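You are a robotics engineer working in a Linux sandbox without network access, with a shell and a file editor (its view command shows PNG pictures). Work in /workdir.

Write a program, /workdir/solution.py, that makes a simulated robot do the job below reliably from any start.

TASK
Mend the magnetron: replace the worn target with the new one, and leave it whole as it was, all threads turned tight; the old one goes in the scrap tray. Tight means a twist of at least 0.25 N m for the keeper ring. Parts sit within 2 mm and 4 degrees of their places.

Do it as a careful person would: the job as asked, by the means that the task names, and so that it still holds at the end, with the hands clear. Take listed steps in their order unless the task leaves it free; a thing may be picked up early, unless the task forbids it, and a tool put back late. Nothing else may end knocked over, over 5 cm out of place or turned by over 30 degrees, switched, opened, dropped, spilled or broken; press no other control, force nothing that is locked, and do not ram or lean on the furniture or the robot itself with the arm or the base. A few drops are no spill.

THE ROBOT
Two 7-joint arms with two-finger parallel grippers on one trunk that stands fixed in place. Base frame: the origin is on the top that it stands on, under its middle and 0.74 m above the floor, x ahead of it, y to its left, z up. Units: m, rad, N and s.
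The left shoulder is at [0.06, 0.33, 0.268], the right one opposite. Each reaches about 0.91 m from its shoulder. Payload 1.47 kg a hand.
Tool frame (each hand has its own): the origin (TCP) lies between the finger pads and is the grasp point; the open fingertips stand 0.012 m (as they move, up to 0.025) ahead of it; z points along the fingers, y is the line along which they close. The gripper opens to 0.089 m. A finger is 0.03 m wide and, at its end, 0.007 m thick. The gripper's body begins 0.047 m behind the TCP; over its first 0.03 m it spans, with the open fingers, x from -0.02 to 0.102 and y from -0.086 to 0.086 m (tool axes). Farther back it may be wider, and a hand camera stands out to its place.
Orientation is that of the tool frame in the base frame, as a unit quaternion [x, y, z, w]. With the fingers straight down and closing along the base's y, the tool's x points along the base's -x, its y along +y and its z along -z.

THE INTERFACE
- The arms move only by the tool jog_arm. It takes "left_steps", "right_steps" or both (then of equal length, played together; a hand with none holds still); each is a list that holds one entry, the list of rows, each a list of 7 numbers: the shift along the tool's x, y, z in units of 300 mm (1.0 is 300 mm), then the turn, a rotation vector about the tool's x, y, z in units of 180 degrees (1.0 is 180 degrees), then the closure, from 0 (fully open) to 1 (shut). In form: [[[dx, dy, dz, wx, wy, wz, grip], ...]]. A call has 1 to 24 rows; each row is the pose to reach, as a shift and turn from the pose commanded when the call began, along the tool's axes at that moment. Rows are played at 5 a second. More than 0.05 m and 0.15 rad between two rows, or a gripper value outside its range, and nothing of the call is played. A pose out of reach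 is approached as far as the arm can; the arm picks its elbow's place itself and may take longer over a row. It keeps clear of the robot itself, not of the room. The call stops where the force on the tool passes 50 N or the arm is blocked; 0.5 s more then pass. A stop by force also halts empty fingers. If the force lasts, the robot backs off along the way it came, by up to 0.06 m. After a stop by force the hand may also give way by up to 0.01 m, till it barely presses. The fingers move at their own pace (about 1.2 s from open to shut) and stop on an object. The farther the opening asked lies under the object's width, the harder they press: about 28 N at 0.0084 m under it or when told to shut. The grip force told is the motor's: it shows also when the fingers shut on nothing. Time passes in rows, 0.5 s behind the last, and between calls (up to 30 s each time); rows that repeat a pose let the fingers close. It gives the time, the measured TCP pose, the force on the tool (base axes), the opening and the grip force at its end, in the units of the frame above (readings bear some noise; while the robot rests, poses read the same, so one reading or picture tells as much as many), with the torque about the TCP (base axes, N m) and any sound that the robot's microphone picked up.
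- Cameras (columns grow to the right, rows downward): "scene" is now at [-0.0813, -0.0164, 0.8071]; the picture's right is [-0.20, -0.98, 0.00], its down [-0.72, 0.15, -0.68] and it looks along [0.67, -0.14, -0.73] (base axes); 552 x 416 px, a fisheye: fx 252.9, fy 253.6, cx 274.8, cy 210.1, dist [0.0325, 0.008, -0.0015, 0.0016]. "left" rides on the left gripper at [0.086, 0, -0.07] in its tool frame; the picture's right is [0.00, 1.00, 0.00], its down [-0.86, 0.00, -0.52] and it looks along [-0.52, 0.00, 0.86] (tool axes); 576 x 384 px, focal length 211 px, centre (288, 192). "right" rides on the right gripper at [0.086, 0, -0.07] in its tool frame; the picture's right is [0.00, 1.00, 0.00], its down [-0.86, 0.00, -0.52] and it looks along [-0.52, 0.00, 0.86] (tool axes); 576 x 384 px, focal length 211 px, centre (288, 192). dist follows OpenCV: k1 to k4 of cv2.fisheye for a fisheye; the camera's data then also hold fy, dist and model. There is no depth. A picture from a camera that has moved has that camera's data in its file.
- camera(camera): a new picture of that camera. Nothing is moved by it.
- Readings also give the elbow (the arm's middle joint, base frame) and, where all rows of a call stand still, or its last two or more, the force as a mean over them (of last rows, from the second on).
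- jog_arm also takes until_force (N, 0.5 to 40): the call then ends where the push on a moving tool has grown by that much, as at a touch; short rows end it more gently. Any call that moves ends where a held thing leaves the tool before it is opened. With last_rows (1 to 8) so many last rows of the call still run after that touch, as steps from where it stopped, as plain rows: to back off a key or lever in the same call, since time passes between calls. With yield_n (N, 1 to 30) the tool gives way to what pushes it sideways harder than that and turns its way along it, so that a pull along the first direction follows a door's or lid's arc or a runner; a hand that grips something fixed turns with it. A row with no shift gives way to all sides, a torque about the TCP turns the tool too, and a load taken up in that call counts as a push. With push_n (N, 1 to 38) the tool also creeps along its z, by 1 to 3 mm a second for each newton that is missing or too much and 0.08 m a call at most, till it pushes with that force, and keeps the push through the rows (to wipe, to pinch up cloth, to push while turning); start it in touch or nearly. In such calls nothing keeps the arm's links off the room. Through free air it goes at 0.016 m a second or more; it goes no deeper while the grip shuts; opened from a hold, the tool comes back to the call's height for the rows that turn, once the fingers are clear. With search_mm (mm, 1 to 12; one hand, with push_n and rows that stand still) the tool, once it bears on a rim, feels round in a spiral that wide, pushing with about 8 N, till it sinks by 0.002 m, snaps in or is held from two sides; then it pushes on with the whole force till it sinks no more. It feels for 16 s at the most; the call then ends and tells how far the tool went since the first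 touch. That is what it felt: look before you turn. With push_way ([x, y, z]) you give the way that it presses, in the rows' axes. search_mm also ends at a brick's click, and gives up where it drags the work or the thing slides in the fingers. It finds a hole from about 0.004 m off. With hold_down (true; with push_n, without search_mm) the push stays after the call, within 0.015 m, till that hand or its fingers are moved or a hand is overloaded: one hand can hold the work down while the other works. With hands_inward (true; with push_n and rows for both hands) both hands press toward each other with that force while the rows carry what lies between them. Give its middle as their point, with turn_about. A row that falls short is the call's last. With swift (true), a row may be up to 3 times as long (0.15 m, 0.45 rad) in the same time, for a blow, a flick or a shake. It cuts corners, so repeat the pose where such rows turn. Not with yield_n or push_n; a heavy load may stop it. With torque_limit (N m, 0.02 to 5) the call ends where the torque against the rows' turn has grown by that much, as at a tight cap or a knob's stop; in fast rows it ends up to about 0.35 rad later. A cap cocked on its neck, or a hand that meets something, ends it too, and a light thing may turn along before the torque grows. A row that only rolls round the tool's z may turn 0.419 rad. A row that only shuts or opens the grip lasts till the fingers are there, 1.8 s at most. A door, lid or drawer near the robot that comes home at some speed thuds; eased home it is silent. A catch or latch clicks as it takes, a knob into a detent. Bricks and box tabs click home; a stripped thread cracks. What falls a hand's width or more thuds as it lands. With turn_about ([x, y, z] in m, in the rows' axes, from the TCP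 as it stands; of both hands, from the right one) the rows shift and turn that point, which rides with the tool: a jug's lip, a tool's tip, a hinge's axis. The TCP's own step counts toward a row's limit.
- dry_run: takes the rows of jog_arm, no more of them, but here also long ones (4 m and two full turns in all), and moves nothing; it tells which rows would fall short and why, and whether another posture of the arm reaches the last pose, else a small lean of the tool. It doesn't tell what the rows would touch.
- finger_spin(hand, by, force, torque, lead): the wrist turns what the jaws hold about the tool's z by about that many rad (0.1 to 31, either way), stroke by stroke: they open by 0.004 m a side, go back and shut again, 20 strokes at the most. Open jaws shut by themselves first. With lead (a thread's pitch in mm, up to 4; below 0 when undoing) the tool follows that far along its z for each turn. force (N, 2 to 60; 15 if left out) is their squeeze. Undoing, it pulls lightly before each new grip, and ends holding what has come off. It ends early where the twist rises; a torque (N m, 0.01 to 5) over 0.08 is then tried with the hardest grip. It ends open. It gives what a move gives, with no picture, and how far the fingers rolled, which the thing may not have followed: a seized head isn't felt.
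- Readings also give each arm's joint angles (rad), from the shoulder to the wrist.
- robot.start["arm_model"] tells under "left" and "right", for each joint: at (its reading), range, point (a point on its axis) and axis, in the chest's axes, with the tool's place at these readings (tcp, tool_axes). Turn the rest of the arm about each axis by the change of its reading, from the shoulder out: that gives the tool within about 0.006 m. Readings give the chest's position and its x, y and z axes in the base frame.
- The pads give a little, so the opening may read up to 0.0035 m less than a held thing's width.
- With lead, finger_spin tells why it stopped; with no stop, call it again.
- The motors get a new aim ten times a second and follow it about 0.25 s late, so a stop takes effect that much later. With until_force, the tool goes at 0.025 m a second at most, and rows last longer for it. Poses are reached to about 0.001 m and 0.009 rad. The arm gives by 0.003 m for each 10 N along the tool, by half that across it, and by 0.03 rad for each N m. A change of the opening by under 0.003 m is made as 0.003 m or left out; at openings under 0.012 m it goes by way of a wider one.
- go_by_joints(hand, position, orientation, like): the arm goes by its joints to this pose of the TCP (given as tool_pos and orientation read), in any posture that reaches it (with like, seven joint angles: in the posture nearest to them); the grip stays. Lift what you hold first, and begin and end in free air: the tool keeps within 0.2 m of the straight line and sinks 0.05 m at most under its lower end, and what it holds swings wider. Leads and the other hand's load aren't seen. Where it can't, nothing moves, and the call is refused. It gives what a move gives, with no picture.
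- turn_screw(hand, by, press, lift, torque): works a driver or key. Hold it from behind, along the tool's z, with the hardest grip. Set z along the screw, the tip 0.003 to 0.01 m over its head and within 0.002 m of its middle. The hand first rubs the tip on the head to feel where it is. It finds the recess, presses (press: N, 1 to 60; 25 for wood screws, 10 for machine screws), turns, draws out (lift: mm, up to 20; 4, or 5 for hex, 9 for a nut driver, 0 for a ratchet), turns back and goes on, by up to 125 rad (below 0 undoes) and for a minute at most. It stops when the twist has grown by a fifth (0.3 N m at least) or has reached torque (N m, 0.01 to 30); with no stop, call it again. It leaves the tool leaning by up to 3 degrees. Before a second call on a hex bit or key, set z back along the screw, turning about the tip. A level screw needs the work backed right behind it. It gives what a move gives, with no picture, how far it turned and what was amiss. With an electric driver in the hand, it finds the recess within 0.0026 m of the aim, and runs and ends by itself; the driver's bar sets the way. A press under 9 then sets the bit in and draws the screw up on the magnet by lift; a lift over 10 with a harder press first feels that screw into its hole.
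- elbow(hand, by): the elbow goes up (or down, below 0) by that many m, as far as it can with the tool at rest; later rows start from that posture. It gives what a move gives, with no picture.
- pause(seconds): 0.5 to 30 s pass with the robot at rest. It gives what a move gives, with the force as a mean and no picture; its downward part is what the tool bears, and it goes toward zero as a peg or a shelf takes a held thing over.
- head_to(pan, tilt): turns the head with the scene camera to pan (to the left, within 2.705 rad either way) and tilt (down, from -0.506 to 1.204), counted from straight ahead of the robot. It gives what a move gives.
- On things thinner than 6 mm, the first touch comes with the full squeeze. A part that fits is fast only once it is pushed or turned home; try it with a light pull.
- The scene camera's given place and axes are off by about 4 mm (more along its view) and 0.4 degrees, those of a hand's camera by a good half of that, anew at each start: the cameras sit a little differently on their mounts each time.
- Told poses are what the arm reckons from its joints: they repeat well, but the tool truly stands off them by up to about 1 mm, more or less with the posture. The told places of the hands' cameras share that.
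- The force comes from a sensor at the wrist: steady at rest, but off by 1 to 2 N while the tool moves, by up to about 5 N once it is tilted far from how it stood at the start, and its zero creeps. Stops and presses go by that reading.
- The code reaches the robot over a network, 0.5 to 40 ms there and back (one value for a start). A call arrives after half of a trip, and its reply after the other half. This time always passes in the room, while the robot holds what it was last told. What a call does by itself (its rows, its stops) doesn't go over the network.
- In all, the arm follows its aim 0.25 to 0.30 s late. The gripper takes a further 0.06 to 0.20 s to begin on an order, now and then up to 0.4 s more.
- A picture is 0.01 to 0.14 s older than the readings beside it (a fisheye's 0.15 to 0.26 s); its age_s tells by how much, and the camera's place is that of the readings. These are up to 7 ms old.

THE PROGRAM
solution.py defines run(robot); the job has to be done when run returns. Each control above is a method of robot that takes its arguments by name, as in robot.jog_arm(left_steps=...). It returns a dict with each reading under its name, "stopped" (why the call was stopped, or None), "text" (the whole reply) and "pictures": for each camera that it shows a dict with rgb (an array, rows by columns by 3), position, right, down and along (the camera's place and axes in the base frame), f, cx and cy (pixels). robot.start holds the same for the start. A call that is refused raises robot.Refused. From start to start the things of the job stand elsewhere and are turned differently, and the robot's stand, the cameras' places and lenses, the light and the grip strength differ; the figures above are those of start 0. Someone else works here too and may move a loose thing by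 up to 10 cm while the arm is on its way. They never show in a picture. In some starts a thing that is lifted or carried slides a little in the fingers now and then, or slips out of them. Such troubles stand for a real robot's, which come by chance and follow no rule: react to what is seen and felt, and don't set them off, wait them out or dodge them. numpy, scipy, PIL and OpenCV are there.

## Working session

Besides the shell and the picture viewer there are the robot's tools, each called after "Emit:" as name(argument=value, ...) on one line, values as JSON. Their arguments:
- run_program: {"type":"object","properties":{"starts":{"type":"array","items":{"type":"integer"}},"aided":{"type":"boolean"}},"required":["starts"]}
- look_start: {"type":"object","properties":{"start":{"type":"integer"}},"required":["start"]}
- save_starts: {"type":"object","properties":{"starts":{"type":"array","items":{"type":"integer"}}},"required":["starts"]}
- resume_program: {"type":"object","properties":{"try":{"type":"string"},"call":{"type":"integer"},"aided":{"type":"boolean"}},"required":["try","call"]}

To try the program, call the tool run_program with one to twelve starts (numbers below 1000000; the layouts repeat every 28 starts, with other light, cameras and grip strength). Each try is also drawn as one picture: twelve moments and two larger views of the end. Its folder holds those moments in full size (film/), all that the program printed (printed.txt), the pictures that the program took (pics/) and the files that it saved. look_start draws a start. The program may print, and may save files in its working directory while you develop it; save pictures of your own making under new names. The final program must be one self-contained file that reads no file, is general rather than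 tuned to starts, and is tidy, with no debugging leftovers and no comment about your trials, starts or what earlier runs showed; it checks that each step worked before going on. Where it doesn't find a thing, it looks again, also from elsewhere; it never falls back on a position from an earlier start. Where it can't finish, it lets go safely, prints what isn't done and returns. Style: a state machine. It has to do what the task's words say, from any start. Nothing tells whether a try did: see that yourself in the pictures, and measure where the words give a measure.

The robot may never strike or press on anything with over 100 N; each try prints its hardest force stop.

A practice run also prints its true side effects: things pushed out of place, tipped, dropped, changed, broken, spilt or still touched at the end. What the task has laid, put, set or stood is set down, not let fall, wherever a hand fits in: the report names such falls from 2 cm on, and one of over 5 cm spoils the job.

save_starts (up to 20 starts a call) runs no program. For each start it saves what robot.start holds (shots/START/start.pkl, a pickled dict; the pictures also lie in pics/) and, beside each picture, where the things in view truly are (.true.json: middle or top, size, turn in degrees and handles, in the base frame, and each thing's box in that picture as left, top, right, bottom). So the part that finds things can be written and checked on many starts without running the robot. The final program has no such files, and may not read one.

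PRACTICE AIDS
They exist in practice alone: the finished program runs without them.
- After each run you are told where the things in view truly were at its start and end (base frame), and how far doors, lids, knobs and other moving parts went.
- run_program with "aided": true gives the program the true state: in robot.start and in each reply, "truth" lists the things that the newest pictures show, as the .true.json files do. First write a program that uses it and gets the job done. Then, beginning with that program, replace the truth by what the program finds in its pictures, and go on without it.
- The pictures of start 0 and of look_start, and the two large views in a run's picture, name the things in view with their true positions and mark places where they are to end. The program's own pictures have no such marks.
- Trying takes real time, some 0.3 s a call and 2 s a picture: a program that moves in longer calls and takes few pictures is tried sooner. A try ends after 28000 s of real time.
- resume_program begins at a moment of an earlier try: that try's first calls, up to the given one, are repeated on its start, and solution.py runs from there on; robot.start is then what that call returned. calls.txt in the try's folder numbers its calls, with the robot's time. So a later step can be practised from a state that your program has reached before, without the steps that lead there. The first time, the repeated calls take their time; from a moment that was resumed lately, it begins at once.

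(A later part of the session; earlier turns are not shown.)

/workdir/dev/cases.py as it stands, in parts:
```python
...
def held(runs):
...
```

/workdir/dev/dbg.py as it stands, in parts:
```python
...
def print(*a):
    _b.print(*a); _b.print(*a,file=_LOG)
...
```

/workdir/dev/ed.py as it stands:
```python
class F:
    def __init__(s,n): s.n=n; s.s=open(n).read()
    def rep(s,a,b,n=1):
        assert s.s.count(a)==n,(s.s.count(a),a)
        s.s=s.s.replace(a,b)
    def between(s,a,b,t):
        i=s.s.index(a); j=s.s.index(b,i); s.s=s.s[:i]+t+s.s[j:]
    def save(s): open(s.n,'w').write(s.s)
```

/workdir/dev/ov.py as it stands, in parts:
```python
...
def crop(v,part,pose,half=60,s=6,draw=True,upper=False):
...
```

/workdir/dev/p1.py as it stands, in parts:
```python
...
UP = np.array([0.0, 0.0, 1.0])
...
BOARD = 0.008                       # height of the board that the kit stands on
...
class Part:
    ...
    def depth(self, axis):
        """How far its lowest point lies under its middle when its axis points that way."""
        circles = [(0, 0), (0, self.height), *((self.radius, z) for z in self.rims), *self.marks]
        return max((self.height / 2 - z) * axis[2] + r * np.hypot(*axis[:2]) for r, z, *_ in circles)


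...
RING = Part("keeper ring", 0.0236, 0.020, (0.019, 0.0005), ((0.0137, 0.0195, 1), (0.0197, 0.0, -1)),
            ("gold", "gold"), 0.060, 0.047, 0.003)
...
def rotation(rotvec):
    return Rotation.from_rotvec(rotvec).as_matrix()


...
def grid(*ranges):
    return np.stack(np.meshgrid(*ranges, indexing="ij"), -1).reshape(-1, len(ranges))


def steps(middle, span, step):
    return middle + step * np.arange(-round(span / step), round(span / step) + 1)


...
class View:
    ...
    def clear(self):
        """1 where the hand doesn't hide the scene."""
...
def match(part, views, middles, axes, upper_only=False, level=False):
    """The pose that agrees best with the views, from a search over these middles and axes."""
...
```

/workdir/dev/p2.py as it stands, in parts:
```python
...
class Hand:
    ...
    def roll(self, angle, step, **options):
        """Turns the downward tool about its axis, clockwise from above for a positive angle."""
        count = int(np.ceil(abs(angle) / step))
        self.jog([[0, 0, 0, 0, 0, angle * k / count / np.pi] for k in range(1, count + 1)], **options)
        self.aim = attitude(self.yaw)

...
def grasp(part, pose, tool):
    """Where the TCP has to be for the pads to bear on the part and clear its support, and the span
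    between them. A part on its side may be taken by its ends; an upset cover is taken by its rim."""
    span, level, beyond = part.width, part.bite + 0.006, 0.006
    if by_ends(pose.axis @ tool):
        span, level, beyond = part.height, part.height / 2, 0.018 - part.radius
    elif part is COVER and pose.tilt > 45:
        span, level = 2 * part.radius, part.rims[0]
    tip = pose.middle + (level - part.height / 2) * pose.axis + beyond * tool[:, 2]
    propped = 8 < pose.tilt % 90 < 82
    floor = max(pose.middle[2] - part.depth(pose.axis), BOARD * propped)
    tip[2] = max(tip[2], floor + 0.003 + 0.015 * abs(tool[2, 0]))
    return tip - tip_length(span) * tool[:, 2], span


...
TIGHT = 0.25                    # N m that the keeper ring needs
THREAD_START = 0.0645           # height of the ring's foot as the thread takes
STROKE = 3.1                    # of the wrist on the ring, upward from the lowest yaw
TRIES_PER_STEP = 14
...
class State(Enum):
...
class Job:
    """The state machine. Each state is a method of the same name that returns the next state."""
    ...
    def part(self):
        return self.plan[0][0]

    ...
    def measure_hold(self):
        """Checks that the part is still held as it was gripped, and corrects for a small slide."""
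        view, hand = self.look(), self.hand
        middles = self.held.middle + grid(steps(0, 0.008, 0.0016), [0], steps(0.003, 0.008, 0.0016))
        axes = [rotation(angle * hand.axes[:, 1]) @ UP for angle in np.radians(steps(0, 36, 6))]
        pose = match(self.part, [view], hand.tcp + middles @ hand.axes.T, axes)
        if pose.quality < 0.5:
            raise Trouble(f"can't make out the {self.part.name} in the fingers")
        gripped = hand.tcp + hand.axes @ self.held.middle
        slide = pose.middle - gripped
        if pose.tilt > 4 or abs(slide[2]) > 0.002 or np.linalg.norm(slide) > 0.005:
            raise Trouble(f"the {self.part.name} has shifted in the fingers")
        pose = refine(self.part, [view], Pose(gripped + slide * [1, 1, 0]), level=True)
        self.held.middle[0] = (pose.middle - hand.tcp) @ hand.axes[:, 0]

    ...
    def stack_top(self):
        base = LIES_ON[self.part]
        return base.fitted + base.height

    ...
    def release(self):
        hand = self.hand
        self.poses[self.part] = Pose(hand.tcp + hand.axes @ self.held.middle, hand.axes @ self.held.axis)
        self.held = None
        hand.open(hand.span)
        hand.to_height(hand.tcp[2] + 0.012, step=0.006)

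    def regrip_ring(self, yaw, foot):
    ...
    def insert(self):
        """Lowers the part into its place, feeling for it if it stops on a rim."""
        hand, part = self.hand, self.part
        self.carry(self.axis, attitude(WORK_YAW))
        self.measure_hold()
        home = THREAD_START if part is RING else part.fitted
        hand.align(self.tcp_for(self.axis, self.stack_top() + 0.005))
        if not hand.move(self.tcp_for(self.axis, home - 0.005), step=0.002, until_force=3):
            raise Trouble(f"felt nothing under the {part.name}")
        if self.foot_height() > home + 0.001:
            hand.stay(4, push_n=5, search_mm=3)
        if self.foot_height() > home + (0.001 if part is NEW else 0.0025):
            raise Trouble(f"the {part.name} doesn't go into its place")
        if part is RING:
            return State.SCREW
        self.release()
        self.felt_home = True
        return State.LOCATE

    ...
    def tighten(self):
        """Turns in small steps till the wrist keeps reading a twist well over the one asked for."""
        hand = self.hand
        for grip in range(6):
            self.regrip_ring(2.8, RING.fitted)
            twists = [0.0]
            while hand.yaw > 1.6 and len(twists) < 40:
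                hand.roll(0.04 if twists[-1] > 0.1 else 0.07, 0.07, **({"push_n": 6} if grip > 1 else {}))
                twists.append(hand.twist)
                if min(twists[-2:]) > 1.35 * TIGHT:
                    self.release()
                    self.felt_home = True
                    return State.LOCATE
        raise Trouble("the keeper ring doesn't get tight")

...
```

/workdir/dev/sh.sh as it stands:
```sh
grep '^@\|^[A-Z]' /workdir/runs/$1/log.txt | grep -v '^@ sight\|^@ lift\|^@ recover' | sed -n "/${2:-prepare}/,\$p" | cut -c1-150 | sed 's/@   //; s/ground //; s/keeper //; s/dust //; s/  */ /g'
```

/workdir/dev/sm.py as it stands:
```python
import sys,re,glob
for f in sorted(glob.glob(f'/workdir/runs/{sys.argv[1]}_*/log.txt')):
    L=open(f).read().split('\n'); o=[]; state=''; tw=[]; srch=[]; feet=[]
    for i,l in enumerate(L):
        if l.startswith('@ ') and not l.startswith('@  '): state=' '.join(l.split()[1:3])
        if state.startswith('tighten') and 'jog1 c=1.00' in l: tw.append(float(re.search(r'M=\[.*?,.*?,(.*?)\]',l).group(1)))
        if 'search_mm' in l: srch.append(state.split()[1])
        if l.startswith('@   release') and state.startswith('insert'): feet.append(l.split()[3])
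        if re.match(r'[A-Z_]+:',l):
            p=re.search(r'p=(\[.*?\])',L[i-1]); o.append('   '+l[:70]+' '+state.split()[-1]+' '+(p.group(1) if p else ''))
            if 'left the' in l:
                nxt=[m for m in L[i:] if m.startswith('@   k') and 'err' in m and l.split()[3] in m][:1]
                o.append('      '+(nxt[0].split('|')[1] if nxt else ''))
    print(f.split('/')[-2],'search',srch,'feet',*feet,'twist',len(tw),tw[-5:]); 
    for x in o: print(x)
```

Emit:
run_program(starts=[12,27,18,20,21,22,23,24,25,8], aided=true)

```text
start 12: the program ran to its end; ended at 666 s after 512 calls; force stops 0; side effects: none; picture: runs/033_start12/film.png
truly, at the start (base frame, m): new target middle [0.671, -0.299, 0.012], turned 152.0 degrees; ground shield middle [0.51, -0.19, 0.065], turned 0.0 degrees; dust cover middle [0.51, -0.19, 0.095], turned 0.0 degrees; scrap top [0.69, -0.151, 0.012], turned 147.0 degrees; magnetron leaflet middle [0.517, 0.158, 0.133], turned 5.0 degrees; magnetron middle [0.51, -0.19, 0.038], turned 0.0 degrees; grey kit board middle [0.51, -0.13, 0.004], turned 0.0 degrees; scrap tray middle [0.69, -0.151, 0.022], turned 147.0 degrees
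truly, at the end (base frame, m): new target middle [0.508, -0.189, 0.07], turned -112.0 degrees; ground shield middle [0.509, -0.19, 0.065], turned 0.0 degrees; dust cover middle [0.509, -0.19, 0.095], turned 0.0 degrees; worn target middle [0.69, -0.149, 0.019], turned -3.0 degrees; scrap top [0.69, -0.151, 0.012], turned 147.0 degrees; magnetron middle [0.508, -0.19, 0.038], turned -3.0 degrees; grey kit board middle [0.51, -0.13, 0.004], turned 0.0 degrees; scrap tray middle [0.69, -0.151, 0.022], turned 147.0 degrees; magnetron leaflet middle [0.517, 0.158, 0.133], turned 5.0 degrees
GRIP: the fingers closed to 0.000 m, not on the new target
GRIP: the fingers closed to 0.000 m, not on the new target
The target is replaced and the magnetron is whole again.

start 27: the program ran to its end; ended at 834 s after 621 calls; force stops 0; side effects: none; picture: runs/033_start27/film.png
truly, at the start (base frame, m): new target middle [0.523, -0.294, 0.014], turned -99.0 degrees; ground shield middle [0.51, -0.19, 0.065], turned 0.0 degrees; dust cover middle [0.51, -0.19, 0.095], turned 0.0 degrees; scrap top [0.658, -0.272, 0.012], turned -162.0 degrees; magnetron leaflet middle [0.582, 0.162, 0.133], turned -7.0 degrees; grey kit board middle [0.51, -0.13, 0.004], turned 0.0 degrees; magnetron middle [0.51, -0.19, 0.038], turned 0.0 degrees; scrap tray middle [0.658, -0.272, 0.022], turned -162.0 degrees
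truly, at the end (base frame, m): new target middle [0.509, -0.191, 0.07], turned -6.0 degrees; ground shield middle [0.509, -0.19, 0.065], turned 0.0 degrees; dust cover middle [0.509, -0.19, 0.095], turned 0.0 degrees; worn target middle [0.658, -0.27, 0.019], turned 0.0 degrees; scrap top [0.658, -0.272, 0.012], turned -162.0 degrees; magnetron middle [0.509, -0.191, 0.038], turned 0.0 degrees; grey kit board middle [0.51, -0.13, 0.004], turned 0.0 degrees; scrap tray middle [0.658, -0.272, 0.022], turned -162.0 degrees; magnetron leaflet middle [0.582, 0.162, 0.133], turned -7.0 degrees
INSERT: the new target has left the fingers
GRIP: the fingers closed to 0.000 m, not on the new target
INSERT: the keeper ring has shifted in the fingers
INSERT: the keeper ring has left the fingers
The target is replaced and the magnetron is whole again.

start 18: the program ran to its end; ended at 592 s after 427 calls; force stops 0; side effects: none; picture: runs/033_start18/film.png
truly, at the start (base frame, m): new target middle [0.677, -0.271, 0.015], turned 151.0 degrees; ground shield middle [0.56, -0.19, 0.065], turned 0.0 degrees; dust cover middle [0.56, -0.19, 0.095], turned 0.0 degrees; scrap top [0.746, -0.177, 0.012], turned -90.0 degrees; magnetron leaflet middle [0.611, 0.14, 0.133], turned -1.0 degrees; grey kit board middle [0.56, -0.13, 0.004], turned 0.0 degrees; magnetron middle [0.56, -0.19, 0.038], turned 0.0 degrees
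truly, at the end (base frame, m): new target middle [0.559, -0.19, 0.07], turned 150.0 degrees; ground shield middle [0.56, -0.19, 0.065], turned -1.0 degrees; dust cover middle [0.559, -0.189, 0.095], turned 0.0 degrees; worn target middle [0.746, -0.177, 0.019], turned -1.0 degrees; scrap top [0.746, -0.177, 0.012], turned -90.0 degrees; magnetron middle [0.559, -0.191, 0.038], turned -1.0 degrees; grey kit board middle [0.56, -0.13, 0.004], turned 0.0 degrees; scrap tray middle [0.746, -0.177, 0.022], turned -90.0 degrees; magnetron leaflet middle [0.611, 0.14, 0.133], turned -1.0 degrees
The target is replaced and the magnetron is whole again.

start 20: the program ran to its end; ended at 615 s after 448 calls; force stops 0; side effects: none; picture: runs/033_start20/film.png
truly, at the start (base frame, m): new target middle [0.758, -0.257, 0.015], turned 148.0 degrees; ground shield middle [0.56, -0.19, 0.065], turned 0.0 degrees; dust cover middle [0.56, -0.19, 0.095], turned 0.0 degrees; scrap top [0.76, -0.136, 0.012], turned -147.0 degrees; magnetron leaflet middle [0.593, 0.166, 0.133], turned 7.0 degrees; grey kit board middle [0.56, -0.13, 0.004], turned 0.0 degrees; magnetron middle [0.56, -0.19, 0.038], turned 0.0 degrees
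truly, at the end (base frame, m): new target middle [0.559, -0.19, 0.07], turned 148.0 degrees; ground shield middle [0.559, -0.19, 0.065], turned 0.0 degrees; dust cover middle [0.559, -0.19, 0.095], turned 0.0 degrees; worn target middle [0.761, -0.134, 0.019], turned -1.0 degrees; scrap top [0.76, -0.136, 0.012], turned -147.0 degrees; magnetron middle [0.559, -0.19, 0.038], turned -1.0 degrees; grey kit board middle [0.56, -0.13, 0.004], turned 0.0 degrees; scrap tray middle [0.76, -0.136, 0.022], turned -147.0 degrees; magnetron leaflet middle [0.593, 0.166, 0.133], turned 7.0 degrees
The target is replaced and the magnetron is whole again.

start 21: the program ran to its end; ended at 650 s after 486 calls; force stops 0; side effects: none; picture: runs/033_start21/film.png
truly, at the start (base frame, m): new target middle [0.672, -0.299, 0.012], turned -176.0 degrees; ground shield middle [0.56, -0.19, 0.065], turned 0.0 degrees; dust cover middle [0.56, -0.19, 0.095], turned 0.0 degrees; scrap top [0.778, -0.209, 0.012], turned -149.0 degrees; magnetron leaflet middle [0.559, 0.185, 0.133], turned 4.0 degrees; grey kit board middle [0.56, -0.13, 0.004], turned 0.0 degrees; magnetron middle [0.56, -0.19, 0.038], turned 0.0 degrees
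truly, at the end (base frame, m): new target middle [0.559, -0.189, 0.07], turned -170.0 degrees; ground shield middle [0.559, -0.188, 0.065], turned 0.0 degrees; dust cover middle [0.559, -0.188, 0.095], turned 0.0 degrees; worn target middle [0.779, -0.207, 0.019], turned -1.0 degrees; scrap top [0.778, -0.209, 0.012], turned -149.0 degrees; magnetron middle [0.558, -0.189, 0.038], turned -1.0 degrees; grey kit board middle [0.56, -0.13, 0.004], turned 0.0 degrees; scrap tray middle [0.778, -0.209, 0.022], turned -149.0 degrees; magnetron leaflet middle [0.559, 0.185, 0.133], turned 4.0 degrees
GRIP: the fingers closed to 0.000 m, not on the new target
The target is replaced and the magnetron is whole again.

start 22: the program ran to its end; ended at 594 s after 457 calls; force stops 0; side effects: none; picture: runs/033_start22/film.png
truly, at the start (base frame, m): new target middle [0.669, -0.244, 0.015], turned 105.0 degrees; ground shield middle [0.51, -0.19, 0.065], turned 0.0 degrees; dust cover middle [0.51, -0.19, 0.095], turned 0.0 degrees; scrap top [0.66, -0.11, 0.012], turned 0.0 degrees; magnetron leaflet middle [0.421, 0.144, 0.133], turned -1.0 degrees; magnetron middle [0.51, -0.19, 0.038], turned 0.0 degrees; grey kit board middle [0.51, -0.13, 0.004], turned 0.0 degrees
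truly, at the end (base frame, m): new target middle [0.511, -0.189, 0.07], turned 105.0 degrees; ground shield middle [0.512, -0.189, 0.065], turned 0.0 degrees; dust cover middle [0.512, -0.189, 0.095], turned 0.0 degrees; worn target middle [0.66, -0.107, 0.019], turned -1.0 degrees; scrap top [0.66, -0.11, 0.012], turned 0.0 degrees; magnetron middle [0.511, -0.189, 0.038], turned -1.0 degrees; grey kit board middle [0.51, -0.13, 0.004], turned 0.0 degrees; scrap tray middle [0.66, -0.11, 0.022], turned 0.0 degrees; magnetron leaflet middle [0.421, 0.144, 0.133], turned -1.0 degrees
The target is replaced and the magnetron is whole again.

start 23: the program ran to its end; ended at 627 s after 491 calls; force stops 0; side effects: none; picture: runs/033_start23/film.png
truly, at the start (base frame, m): new target middle [0.763, -0.227, 0.015], turned -125.0 degrees; ground shield middle [0.51, -0.19, 0.065], turned 0.0 degrees; dust cover middle [0.51, -0.19, 0.095], turned 0.0 degrees; scrap top [0.66, -0.11, 0.012], turned 0.0 degrees; magnetron leaflet middle [0.497, 0.164, 0.133], turned 5.0 degrees; grey kit board middle [0.51, -0.13, 0.004], turned 0.0 degrees; magnetron middle [0.51, -0.19, 0.038], turned 0.0 degrees; scrap tray middle [0.66, -0.11, 0.022], turned 0.0 degrees
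truly, at the end (base frame, m): ground shield middle [0.508, -0.192, 0.065], turned 0.0 degrees; dust cover middle [0.508, -0.192, 0.095], turned 11.0 degrees; worn target middle [0.66, -0.107, 0.019], turned -1.0 degrees; scrap top [0.66, -0.11, 0.012], turned 0.0 degrees; magnetron middle [0.508, -0.191, 0.038], turned -1.0 degrees; grey kit board middle [0.51, -0.13, 0.004], turned 0.0 degrees; scrap tray middle [0.66, -0.11, 0.022], turned 0.0 degrees; magnetron leaflet middle [0.497, 0.164, 0.133], turned 5.0 degrees
INSERT: the dust cover has shifted in the fingers
The target is replaced and the magnetron is whole again.

start 24: the program ran to its end; ended at 603 s after 448 calls; force stops 0; side effects: none; picture: runs/033_start24/film.png
truly, at the start (base frame, m): new target middle [0.621, -0.231, 0.015], turned -112.0 degrees; ground shield middle [0.51, -0.19, 0.065], turned 0.0 degrees; dust cover middle [0.51, -0.19, 0.095], turned 0.0 degrees; scrap top [0.66, -0.11, 0.012], turned 0.0 degrees; magnetron middle [0.51, -0.19, 0.038], turned 0.0 degrees; magnetron leaflet middle [0.589, 0.154, 0.133], turned -4.0 degrees; grey kit board middle [0.51, -0.13, 0.004], turned 0.0 degrees; scrap tray middle [0.66, -0.11, 0.022], turned 0.0 degrees
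truly, at the end (base frame, m): new target middle [0.509, -0.191, 0.07], turned -112.0 degrees; ground shield middle [0.509, -0.19, 0.065], turned 0.0 degrees; dust cover middle [0.509, -0.19, 0.095], turned 0.0 degrees; worn target middle [0.66, -0.108, 0.019], turned -2.0 degrees; scrap top [0.66, -0.11, 0.012], turned 0.0 degrees; magnetron middle [0.508, -0.191, 0.038], turned -2.0 degrees; grey kit board middle [0.51, -0.13, 0.004], turned 0.0 degrees; scrap tray middle [0.66, -0.11, 0.022], turned 0.0 degrees; magnetron leaflet middle [0.589, 0.154, 0.133], turned -4.0 degrees
INSERT: the ground shield has shifted in the fingers
The target is replaced and the magnetron is whole again.

start 25: the program ran to its end; ended at 644 s after 425 calls; force stops 0; side effects: none; picture: runs/033_start25/film.png
truly, at the start (base frame, m): new target middle [0.759, -0.281, 0.015], turned -176.0 degrees; ground shield middle [0.56, -0.19, 0.065], turned 0.0 degrees; dust cover middle [0.56, -0.19, 0.095], turned 0.0 degrees; scrap top [0.732, -0.154, 0.012], turned -84.0 degrees; magnetron leaflet middle [0.614, 0.17, 0.133], turned -6.0 degrees; grey kit board middle [0.56, -0.13, 0.004], turned 0.0 degrees; magnetron middle [0.56, -0.19, 0.038], turned 0.0 degrees; scrap tray middle [0.732, -0.154, 0.022], turned -84.0 degrees
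truly, at the end (base frame, m): new target middle [0.559, -0.19, 0.07], turned -176.0 degrees; ground shield middle [0.559, -0.191, 0.065], turned 0.0 degrees; dust cover middle [0.559, -0.19, 0.095], turned 0.0 degrees; worn target middle [0.732, -0.152, 0.019], turned 0.0 degrees; scrap top [0.732, -0.154, 0.012], turned -84.0 degrees; magnetron middle [0.559, -0.191, 0.038], turned -1.0 degrees; grey kit board middle [0.56, -0.13, 0.004], turned 0.0 degrees; scrap tray middle [0.732, -0.154, 0.022], turned -84.0 degrees; magnetron leaflet middle [0.614, 0.17, 0.133], turned -6.0 degrees
The target is replaced and the magnetron is whole again.

start 8: the program ran to its end; ended at 638 s after 474 calls; force stops 0; side effects: none; picture: runs/033_start8/film.png
truly, at the start (base frame, m): new target middle [0.671, -0.272, 0.015], turned 102.0 degrees; ground shield middle [0.51, -0.19, 0.065], turned 0.0 degrees; dust cover middle [0.51, -0.19, 0.095], turned 0.0 degrees; scrap top [0.66, -0.11, 0.012], turned 0.0 degrees; magnetron leaflet middle [0.545, 0.184, 0.133], turned 10.0 degrees; grey kit board middle [0.51, -0.13, 0.004], turned 0.0 degrees; magnetron middle [0.51, -0.19, 0.038], turned 0.0 degrees; scrap tray middle [0.66, -0.11, 0.022], turned 0.0 degrees
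truly, at the end (base frame, m): new target middle [0.507, -0.191, 0.07], turned 101.0 degrees; ground shield middle [0.508, -0.19, 0.065], turned 5.0 degrees; dust cover middle [0.508, -0.19, 0.095], turned 8.0 degrees; worn target middle [0.661, -0.109, 0.019], turned -1.0 degrees; scrap top [0.66, -0.11, 0.012], turned 0.0 degrees; magnetron middle [0.507, -0.191, 0.038], turned -1.0 degrees; grey kit board middle [0.51, -0.13, 0.004], turned 0.0 degrees; scrap tray middle [0.66, -0.11, 0.022], turned 0.0 degrees; magnetron leaflet middle [0.545, 0.184, 0.133], turned 10.0 degrees
INSERT: the ground shield has shifted in the fingers
The target is replaced and the magnetron is whole again.
```

```bash
cd /workdir && python3 dev/sm.py 033 | cut -c1-150; for s in 12 21 27; do echo == $s; bash dev/sh.sh 033_start$s 'locate new' | sed '/locate shield/,$d' | grep -v '^@ park\|target seat\|match\[[12]\] new' | awk '!/q 0.[0-3]/' | sed 's/F \[.*Mz [-0-9.]*//' | head -24; grep -B2 'GRIP: the fingers closed' runs/033_start$s/log.txt | cut -c1-130 | grep -v GRIP; done
```

```text
033_start12 search [] feet 0.0643 0.0418 0.0818 twist 10 [-0.01, 0.19, 0.3, 0.38, 0.44]
   GRIP: the fingers closed to 0.000 m, not on the new target new [0.6712, -0.3082, 0.0409]
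   GRIP: the fingers closed to 0.000 m, not on the new target new [0.6922, -0.3095, 0.0406]
033_start18 search [] feet 0.0640 0.0423 0.0822 twist 11 [0.08, 0.08, 0.22, 0.51, 0.56]
033_start20 search ['new'] feet 0.0644 0.0422 0.0818 twist 11 [-0.01, 0.21, 0.32, 0.43, 0.57]
033_start21 search [] feet 0.0638 0.0422 0.0819 twist 11 [0.15, 0.15, 0.25, 0.35, 0.34]
   GRIP: the fingers closed to 0.000 m, not on the new target new [0.6739, -0.3082, 0.0419]
033_start22 search [] feet 0.0640 0.0421 0.0820 twist 11 [0.07, 0.18, 0.21, 0.37, 0.46]
033_start23 search [] feet 0.0644 0.0418 0.0806 twist 12 [0.13, 0.15, 0.29, 0.41, 0.61]
   INSERT: the dust cover has shifted in the fingers dust 
033_start24 search [] feet 0.0637 0.0416 0.0820 twist 10 [0.04, 0.0, 0.04, 0.48, 0.58]
   INSERT: the ground shield has shifted in the fingers ground 
033_start25 search ['new', 'keeper'] feet 0.0641 0.0420 0.0817 twist 12 [0.17, 0.2, 0.23, 0.43, 0.65]
033_start27 search ['new', 'keeper'] feet 0.0640 0.0418 0.0821 twist 11 [0.03, 0.16, 0.11, 0.35, 0.46]
   INSERT: the new target has left the fingers new [0.5095, -0.0399, 0.0905]
       err [ 0.1  0.8 -1.5] tilt 0 0.1s
   GRIP: the fingers closed to 0.000 m, not on the new target new [0.5103, -0.0413, 0.0383]
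   INSERT: the keeper ring has shifted in the fingers keeper 
   INSERT: the keeper ring has left the fingers keeper [0.5091, -0.1904, 0.1183]
       err [40.7 16.8 25.4] tilt 38 0.1s
033_start8 search ['new', 'keeper'] feet 0.0638 0.0421 0.0818 twist 16 [0.16, 0.23, 0.32, 0.55, 0.64]
   INSERT: the ground shield has shifted in the fingers ground 
== 12
@ locate new target t=305 tries 0
k35 match[85] new target [ 0.6714 -0.2995 0.0105] tilt 19 q 0.93 | err [ 0.4 -0.5 -0.5] tilt 20 1.9s
@ grip new target t=314 tries 1
GRIP: the fingers closed to 0.000 m, not on the new target
@ locate new target t=339 tries 2
k39 match[85] new target [ 0.6931 -0.3008 0.0106] tilt 20 q 0.93 | err [ 0.1 0.2 -0.4] tilt 18 1.2s
@ grip new target t=346 tries 3
GRIP: the fingers closed to 0.000 m, not on the new target
@ locate new target t=364 tries 4
k43 match[85] new target [ 0.7159 -0.3013 0.0103] tilt 17 q 0.84 | err [-0.1 -0.3 -0.7] tilt 18 1.2s
@ grip new target t=369 tries 5
release foot 0.0079 held [-1.4 -0. 25.3]  att [-0.02 -0.3 3.07]
@ locate new target t=403 tries 5
k47 match[85] new target [ 0.5102 -0.0387 0.0141] tilt 1 q 0.94 | err [ 0.2 0.3 -0.9] tilt 0 2.0s
@ grip new target t=409 tries 6
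@ insert new target t=424 tries 6
k48 match[13] new target [ 0.5082 -0.1905 0.09 ] tilt 1 q 0.91 | err [ 0.2 -0.5 -0. ] tilt 0 0.2s
release foot 0.0643 held [ 0.3 0. 22.7]  att [0. 0. 1.57]
@ locate new target t=434 tries 6
@ locate ring t=440 tries 0
k52 match[2] ring [ 0.3849 -0.246 0.0172] tilt 1 q 0.98 | err [-0.1 -0. -0.8] tilt 0 0.1s
@ grip ring t=444 tries 1
@ insert ring t=459 tries 1
k53 match[13] ring [ 0.5081 -0.1913 0.1031] tilt 1 q 0.92 | err [ 0.1 -0.3 1.1] tilt 0 0.2s
  [328.2] jog5 c=0.48 {'until_force': 4} p=[0.6704, -0.3079, 0.0389] w=0.0461 F=[-0.1, -0.1, 0.2] M=[-0.01, -0.02, 0.0] q7=0.951 
  [329.8] jog1 c=1.00  p=[0.6712, -0.3082, 0.0409] w=0.0 F=[0.4, -1.5, 3.5] M=[0.0, -0.04, -0.02] q7=0.956 
--
  [354.4] jog5 c=0.48 {'until_force': 4} p=[0.6916, -0.3085, 0.0394] w=0.0461 F=[-0.1, -0.2, 0.1] M=[0.01, -0.01, -0.01] q7=1.005 
  [356.2] jog1 c=1.00  p=[0.6922, -0.3095, 0.0406] w=0.0 F=[-0.7, -1.5, 2.9] M=[0.01, -0.04, -0.02] q7=1.002 
== 21
@ locate new target t=346 tries 0
k40 match[85] new target [ 0.6729 -0.3006 0.011 ] tilt 20 q 0.90 | err [ 0.9 -0.6 -0. ] tilt 20 2.0s
@ grip new target t=355 tries 1
GRIP: the fingers closed to 0.000 m, not on the new target
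@ locate new target t=377 tries 2
k44 match[85] new target [ 0.6741 -0.3016 0.011 ] tilt 20 q 0.89 | err [ 0.1 -1.6 0. ] tilt 19 1.9s
@ grip new target t=383 tries 3
@ insert new target t=395 tries 3
k45 match[13] new target [ 0.5595 -0.1907 0.0895] tilt 1 q 0.94 | err [ 0.5 -0.7 -0.5] tilt 1 0.1s
release foot 0.0638 held [ 1.8 -0. 29.3]  att [0. 0.01 1.57]
@ locate new target t=407 tries 3
k47 match[85] new target [ 0.5595 -0.19 0.0699] tilt 1 q 0.73 | err [ 0.5 -1. -1.1] tilt 0 5.8s
@ locate ring t=412 tries 0
k49 match[2] ring [ 0.4361 -0.2457 0.0171] tilt 1 q 0.98 | err [ 1.1 -0.7 -0.9] tilt 0 0.1s
@ grip ring t=423 tries 1
@ insert ring t=433 tries 1
k50 match[13] ring [ 0.5596 -0.1901 0.1027] tilt 0 q 0.90 | err [ 0.6 -1.1 0.7] tilt 1 0.2s
@ screw ring t=448 tries 1
@ tighten ring t=545 tries 1
release foot 0.0600 held [ 0. 0. 17.1]  att [-0. -0. 2.23]
@ locate ring t=564 tries 1
k52 match[1] ring [ 0.5592 -0.1892 0.0695] tilt 1 q 0.84 | err [ 1.2 -0.2 -0.5] tilt 0 0.1s
  [367.7] jog5 c=0.48 {'until_force': 4} p=[0.6732, -0.3083, 0.04] w=0.046 F=[-1.1, -0.2, -0.1] M=[0.04, -0.15, -0.06] q7=0.869 
  [369.3] jog1 c=1.00  p=[0.6739, -0.3082, 0.0419] w=0.0 F=[-0.7, -0.5, 0.8] M=[0.01, -0.15, -0.07] q7=0.871 stopped in row 1 (rig
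== 27
@ locate new target t=303 tries 0
k35 match[85] new target [ 0.5233 -0.2935 0.012 ] tilt 30 q 0.96 | err [ 0.3 0.5 -1. ] tilt 29 1.8s
@ grip new target t=313 tries 1
release foot 0.0092 held [-1.9 0. 23.5]  att [-0.04 -0.53 3.07]
@ locate new target t=344 tries 1
k39 match[85] new target [ 0.5092 -0.0399 0.0133] tilt 1 q 0.99 | err [ 0.2 0.1 -1.7] tilt 0 1.7s
@ grip new target t=349 tries 2
@ insert new target t=364 tries 2
INSERT: the new target has left the fingers
@ locate new target t=372 tries 3
k43 match[85] new target [ 0.5101 -0.0412 0.0135] tilt 1 q 0.99 | err [ 0.1 0.8 -1.5] tilt 0 2.0s
@ grip new target t=377 tries 4
GRIP: the fingers closed to 0.000 m, not on the new target
@ locate new target t=395 tries 5
k50 match[85] new target [ 0.5898 -0.0927 0.0131] tilt 1 q 0.98 | err [-0.2 0.3 -1.9] tilt 0 1.7s
@ grip new target t=410 tries 6
@ insert new target t=424 tries 6
k51 match[13] new target [ 0.508 -0.1904 0.0896] tilt 1 q 0.93 | err [ 0. 0.6 -0.4] tilt 0 0.1s
release foot 0.0640 held [ 1.1 -0. 23.2]  att [ 0.01 -0. 1.61]
@ locate new target t=447 tries 6
k53 match[85] new target [ 0.5089 -0.1907 0.0693] tilt 1 q 0.70 | err [-0.1 0.3 -1.7] tilt 0 5.6s
@ locate ring t=452 tries 0
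k55 match[2] ring [ 0.3847 -0.2452 0.0178] tilt 1 q 0.96 | err [-0.3 -0.2 -0.2] tilt 0 0.1s
@ grip ring t=462 tries 1
  [386.2] jog4 c=0.48 {'until_force': 4} p=[0.5102, -0.0414, 0.0381] w=0.0458 F=[-0.2, 0.3, -0.6] M=[-0.04, -0.04, 0.02] q7=1.473 
  [387.8] jog1 c=1.00  p=[0.5103, -0.0413, 0.0383] w=0.0 F=[0.0, 0.3, -0.3] M=[-0.03, -0.01, 0.01] q7=1.473 
```

```bash
cd /workdir && grep -h -B1 'has shifted' runs/033_start*/log.txt | grep '^@' | cut -c1-130; bash dev/sh.sh 033_start27 'insert ring' >/dev/null; bash dev/sh.sh 033_start27 'insert keeper' | sed '/locate shield/,$d' | sed 's/F \[.*Mz [-0-9.]*//' | grep -v '^@ park\|new target' | head -30; cd dev; python3 - <<'E'
from ed import F
f=F('p2.py')
f.rep('''    propped = 8 < pose.tilt % 90 < 82
    floor = max(pose.middle[2] - part.depth(pose.axis), BOARD * propped)
''','''    floor = pose.middle[2] - part.depth(pose.axis)
''')
f.rep('''                if min(twists[-2:]) > 1.35 * TIGHT:
''','''                if any(min(twists[-count:]) > margin * TIGHT for count, margin in TWIST_PROOFS):
''')
f.rep('''THREAD_START =''','''TWIST_PROOFS = [(1, 2.0), (2, 1.5), (4, 1.3)]       # so many readings in a row, so far over it
THREAD_START =''')
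f.save()
E
```

```text
@   k55 match[13] dust cover [ 0.5064 -0.1996  0.126 ] tilt 40 q 0.79 | err [-1.6 -8.6 11. ] tilt 0 0.2s
@   k46 match[13] ground shield [ 0.5081 -0.1916  0.1205] tilt 2 q 0.73 | err [ 0.1 -0.6  2.5] tilt 0 0.2s
@   k56 match[13] keeper ring [ 0.5091 -0.1914  0.1003] tilt 0 q 0.88 | err [ 0.1 -0.4  0.3] tilt 0 0.1s
@   k46 match[13] ground shield [ 0.5081 -0.1909  0.1163] tilt 1 q 0.92 | err [ 0.1  0.1 -0.7] tilt 0 0.2s
@ insert ring t=476 tries 1
k56 match[13] ring [ 0.5091 -0.1914 0.1003] tilt 0 q 0.88 | err [ 0.1 -0.4 0.3] tilt 0 0.1s
INSERT: the ring has shifted in the fingers
release foot 0.0110 held [-0.2 -0. 16.6]  att [-0. 0. 1.57]
@ locate ring t=496 tries 2
k60 match[2] ring [ 0.3858 -0.2455 0.0179] tilt 1 q 0.98 | err [-0.2 0.5 -0.1] tilt 0 0.1s
@ grip ring t=501 tries 3
@ insert ring t=510 tries 3
INSERT: the ring has left the fingers
@ locate ring t=515 tries 4
k62 match[1] ring [ 0.5067 -0.1982 0.0674] tilt 3 q 0.16 | err [40.7 16.8 25.4] tilt 38 0.1s
k62 match[85] ring [ 0.5083 -0.1853 0.0299] tilt 160 q 0.36 | err [ 42.3 29.7 -12.1] tilt 38 11.7s
k65 match[2] ring [ 0.4595 -0.2177 0.0299] tilt 20 q 0.27 | err [ -6.5 -2.7 -12.1] tilt 38 0.2s
k65 match[85] ring [ 0.4657 -0.2143 0.0423] tilt 38 q 0.96 | err [-0.3 0.7 0.3] tilt 38 12.5s
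@ grip ring t=541 tries 5
release foot 0.0107 held [-0.2 -0. 15.4]  att [ 0.44 -0. 1.57]
@ locate ring t=585 tries 5
k69 match[2] ring [ 0.3846 -0.2454 0.0176] tilt 1 q 0.97 | err [-0.4 -0.4 -0.4] tilt 0 0.1s
@ grip ring t=596 tries 6
@ insert ring t=610 tries 6
k70 match[13] ring [ 0.509 -0.191 0.1025] tilt 0 q 0.93 | err [-0. -1. 0.5] tilt 0 0.2s
@ screw ring t=624 tries 6
@ tighten ring t=724 tries 6
release foot 0.0599 held [ 0. 0. 16.3]  att [-0. -0. 2.2]
@ locate ring t=743 tries 6
k72 match[1] ring [ 0.5087 -0.1903 0.0694] tilt 1 q 0.91 | err [-0.3 0.7 -0.6] tilt 0 0.1s
```

```bash
cd /workdir/dev && cat > t33.py <<'E'
from cases import *
n=0; ims=[]
for r,k,part,v,T in held(['024','027','032','033']):
    c=np.array(T['centre']); n+=1
    mid=c+(grid(steps(0,0.008,0.0016),[0],steps(0.003,0.008,0.0016)))@v.tool.T
    axes=[rotation(a*v.tool[:,1])@UP for a in np.radians(steps(0,6,6))]
    p=match(part,[v],mid,axes); e=(p.middle-c)*1e3
    if p.tilt>3 or T['tilt']>2 or np.abs(e).max()>1.5 or p.quality<0.7:
        print(r,k,part.name,np.round(e,1),'tilt %.1f true %d q %.2f'%(p.tilt,T['tilt'],p.quality))
        if T['tilt']<90: ims.append(crop(v,part,p,80,2))
print(n); save('a.png',ims[:12],4)
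E
python3 t33.py
```

```text
027_start10 36 new target [-0.7  0.5 -1.5] tilt 1.0 true 0 q 0.89
027_start27 88 keeper ring [-1.3 -4.9 -7. ] tilt 4.5 true 180 q 0.41
027_start27 93 keeper ring [  0.1   1.2 -19.5] tilt 0.2 true 180 q 0.51
027_start27 98 keeper ring [  0.9   4.6 -10.5] tilt 7.3 true 179 q 0.37
027_start27 103 keeper ring [ -0.6   6.1 -13.4] tilt 9.3 true 180 q 0.36
027_start27 111 keeper ring [-1.6 -5.  -6.4] tilt 5.7 true 180 q 0.35
032_start13 207 dust cover [-0.9 -0.4 -2. ] tilt 1.0 true 0 q 0.79
033_start18 41 keeper ring [-0.3 -1.7  0.7] tilt 0.7 true 0 q 0.87
033_start23 55 dust cover [-1.6 -0.6 -0.7] tilt 0.6 true 0 q 0.79
112
```

View /workdir/v/a.png

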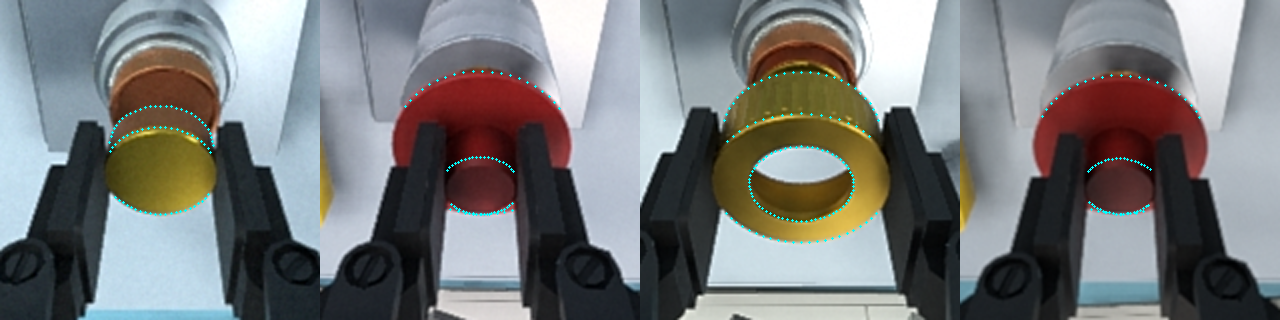

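```bash
cd /workdir/dev && python3 - <<'E'
from ed import F
f=F('p2.py')
f.rep('np.radians(steps(0, 36, 6))','(-0.1, 0.0, 0.1)')
f.rep('''        self.measure_hold()
''','''        if self.tries < TRIES_PER_STEP / 2:
            self.measure_hold()
''')
f.rep('self.stack_top() + 0.005))','self.stack_top() + 0.010))')
f.rep('''"""Lowers the part into its place, feeling for it if it stops on a rim."""''','''"""Lowers the part into its place, feeling for it if it stops on a rim. The later tries
        go by feel alone, in case it was the look at the hold that kept failing."""''')
f.save()
E
cat > e35.py <<'E'

# experiment: read the breakaway twist before the first undoing and after the tightening
def _breakaway(self,label):
    hand=self.hand; self.regrip_ring(2.0,RING.fitted); tw=[]
    for i in range(14):
        hand.roll(-0.04,0.07,push_n=12); tw.append((round(hand.yaw-2.0,2),hand.twist))
    print(label,tw)
_un=Job.unscrew
def _u(self):
    _breakaway(self,'AS FOUND'); return _un(self)
Job.unscrew=_u
_ti=Job.tighten
def _t(self):
    held=self.held; _ti(self); self.held=held
    _breakaway(self,'AFTER'); self.release(); self.plan.clear(); return State.FINISH
Job.tighten=_t
TWIST_PROOFS=[(1,1.3)]
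E
cd .. && cat dev/p1.py dev/p2.py dev/dbg.py dev/e35.py > solution.py
```

```text
(no output)
```

Emit:
run_program(starts=[21,12], aided=true)

```text
start 21: the program ran to its end; ended at 617 s after 472 calls; force stops 0; side effects: none; picture: runs/034_start21/film.png
truly, at the start (base frame, m): new target middle [0.672, -0.299, 0.012], turned -176.0 degrees; ground shield middle [0.56, -0.19, 0.065], turned 0.0 degrees; dust cover middle [0.56, -0.19, 0.095], turned 0.0 degrees; scrap top [0.778, -0.209, 0.012], turned -149.0 degrees; magnetron leaflet middle [0.559, 0.185, 0.133], turned 4.0 degrees; grey kit board middle [0.56, -0.13, 0.004], turned 0.0 degrees; magnetron middle [0.56, -0.19, 0.038], turned 0.0 degrees
truly, at the end (base frame, m): new target middle [0.558, -0.189, 0.071], turned -176.0 degrees; ground shield middle [0.559, -0.189, 0.065], turned 0.0 degrees; dust cover middle [0.559, -0.189, 0.095], turned 0.0 degrees; worn target middle [0.779, -0.207, 0.019], turned -2.0 degrees; scrap top [0.778, -0.209, 0.012], turned -149.0 degrees; magnetron middle [0.559, -0.189, 0.038], turned -1.0 degrees; grey kit board middle [0.56, -0.13, 0.004], turned 0.0 degrees; scrap tray middle [0.778, -0.209, 0.022], turned -149.0 degrees; magnetron leaflet middle [0.559, 0.185, 0.133], turned 4.0 degrees
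AS FOUND [(np.float64(0.03), -0.13), (np.float64(0.07), -0.1), (np.float64(0.11), -0.08), (np.float64(0.15), -0.07), (np.float64(0.19), -0.07), (np.float64(0.23), -0.04), (np.float64(0.27), 0.0), (np.float64(0.31), -0.04), (np.float64(0.35), -0.06), (np.float64(0.39), -0.06), (np.float64(0.43), -0.05), (np.float64(0.47), -0.05), (np.float64(0.51), -0.06), (np.float64(0.56), -0.06)]
AFTER [(np.float64(0.03), -0.18), (np.float64(0.07), -0.07), (np.float64(0.11), -0.24), (np.float64(0.15), -0.21), (np.float64(0.19), -0.05), (np.float64(0.24), -0.06), (np.float64(0.27), -0.05), (np.float64(0.32), -0.05), (np.float64(0.35), -0.03), (np.float64(0.39), 0.0), (np.float64(0.43), -0.01), (np.float64(0.47), -0.04), (np.float64(0.52), -0.05), (np.float64(0.55), -0.06)]
TIGHTEN: the hand didn't get to [ 0.56  -0.191  0.096]
The target is replaced and the magnetron is whole again.

start 12: the program ran to its end; ended at 659 s after 522 calls; force stops 0; side effects: none; picture: runs/034_start12/film.png
truly, at the start (base frame, m): new target middle [0.671, -0.299, 0.012], turned 152.0 degrees; ground shield middle [0.51, -0.19, 0.065], turned 0.0 degrees; dust cover middle [0.51, -0.19, 0.095], turned 0.0 degrees; scrap top [0.69, -0.151, 0.012], turned 147.0 degrees; magnetron leaflet middle [0.517, 0.158, 0.133], turned 5.0 degrees; magnetron middle [0.51, -0.19, 0.038], turned 0.0 degrees; grey kit board middle [0.51, -0.13, 0.004], turned 0.0 degrees; scrap tray middle [0.69, -0.151, 0.022], turned 147.0 degrees
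truly, at the end (base frame, m): new target middle [0.508, -0.19, 0.071], turned 121.0 degrees; ground shield middle [0.508, -0.191, 0.065], turned 0.0 degrees; dust cover middle [0.508, -0.19, 0.095], turned 0.0 degrees; worn target middle [0.69, -0.15, 0.019], turned -3.0 degrees; scrap top [0.69, -0.151, 0.012], turned 147.0 degrees; magnetron middle [0.508, -0.19, 0.038], turned -3.0 degrees; grey kit board middle [0.51, -0.13, 0.004], turned 0.0 degrees; scrap tray middle [0.69, -0.151, 0.022], turned 147.0 degrees; magnetron leaflet middle [0.517, 0.158, 0.133], turned 5.0 degrees
AS FOUND [(np.float64(0.03), -0.1), (np.float64(0.08), -0.08), (np.float64(0.11), -0.07), (np.float64(0.15), -0.06), (np.float64(0.19), -0.06), (np.float64(0.24), -0.04), (np.float64(0.27), -0.05), (np.float64(0.31), -0.05), (np.float64(0.35), -0.05), (np.float64(0.39), -0.03), (np.float64(0.43), -0.03), (np.float64(0.48), -0.04), (np.float64(0.51), -0.04), (np.float64(0.55), -0.04)]
INSERT: the new target has left the fingers
AFTER [(np.float64(0.04), -0.22), (np.float64(0.07), -0.13), (np.float64(0.12), -0.03), (np.float64(0.15), -0.32), (np.float64(0.19), -0.41), (np.float64(0.23), -0.27), (np.float64(0.28), -0.15), (np.float64(0.32), -0.03), (np.float64(0.36), -0.03), (np.float64(0.4), -0.03), (np.float64(0.44), 0.01), (np.float64(0.48), -0.02), (np.float64(0.52), 0.0), (np.float64(0.56), -0.02)]
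TIGHTEN: the hand didn't get to [ 0.509 -0.191  0.096]
The target is replaced and the magnetron is whole again.
```

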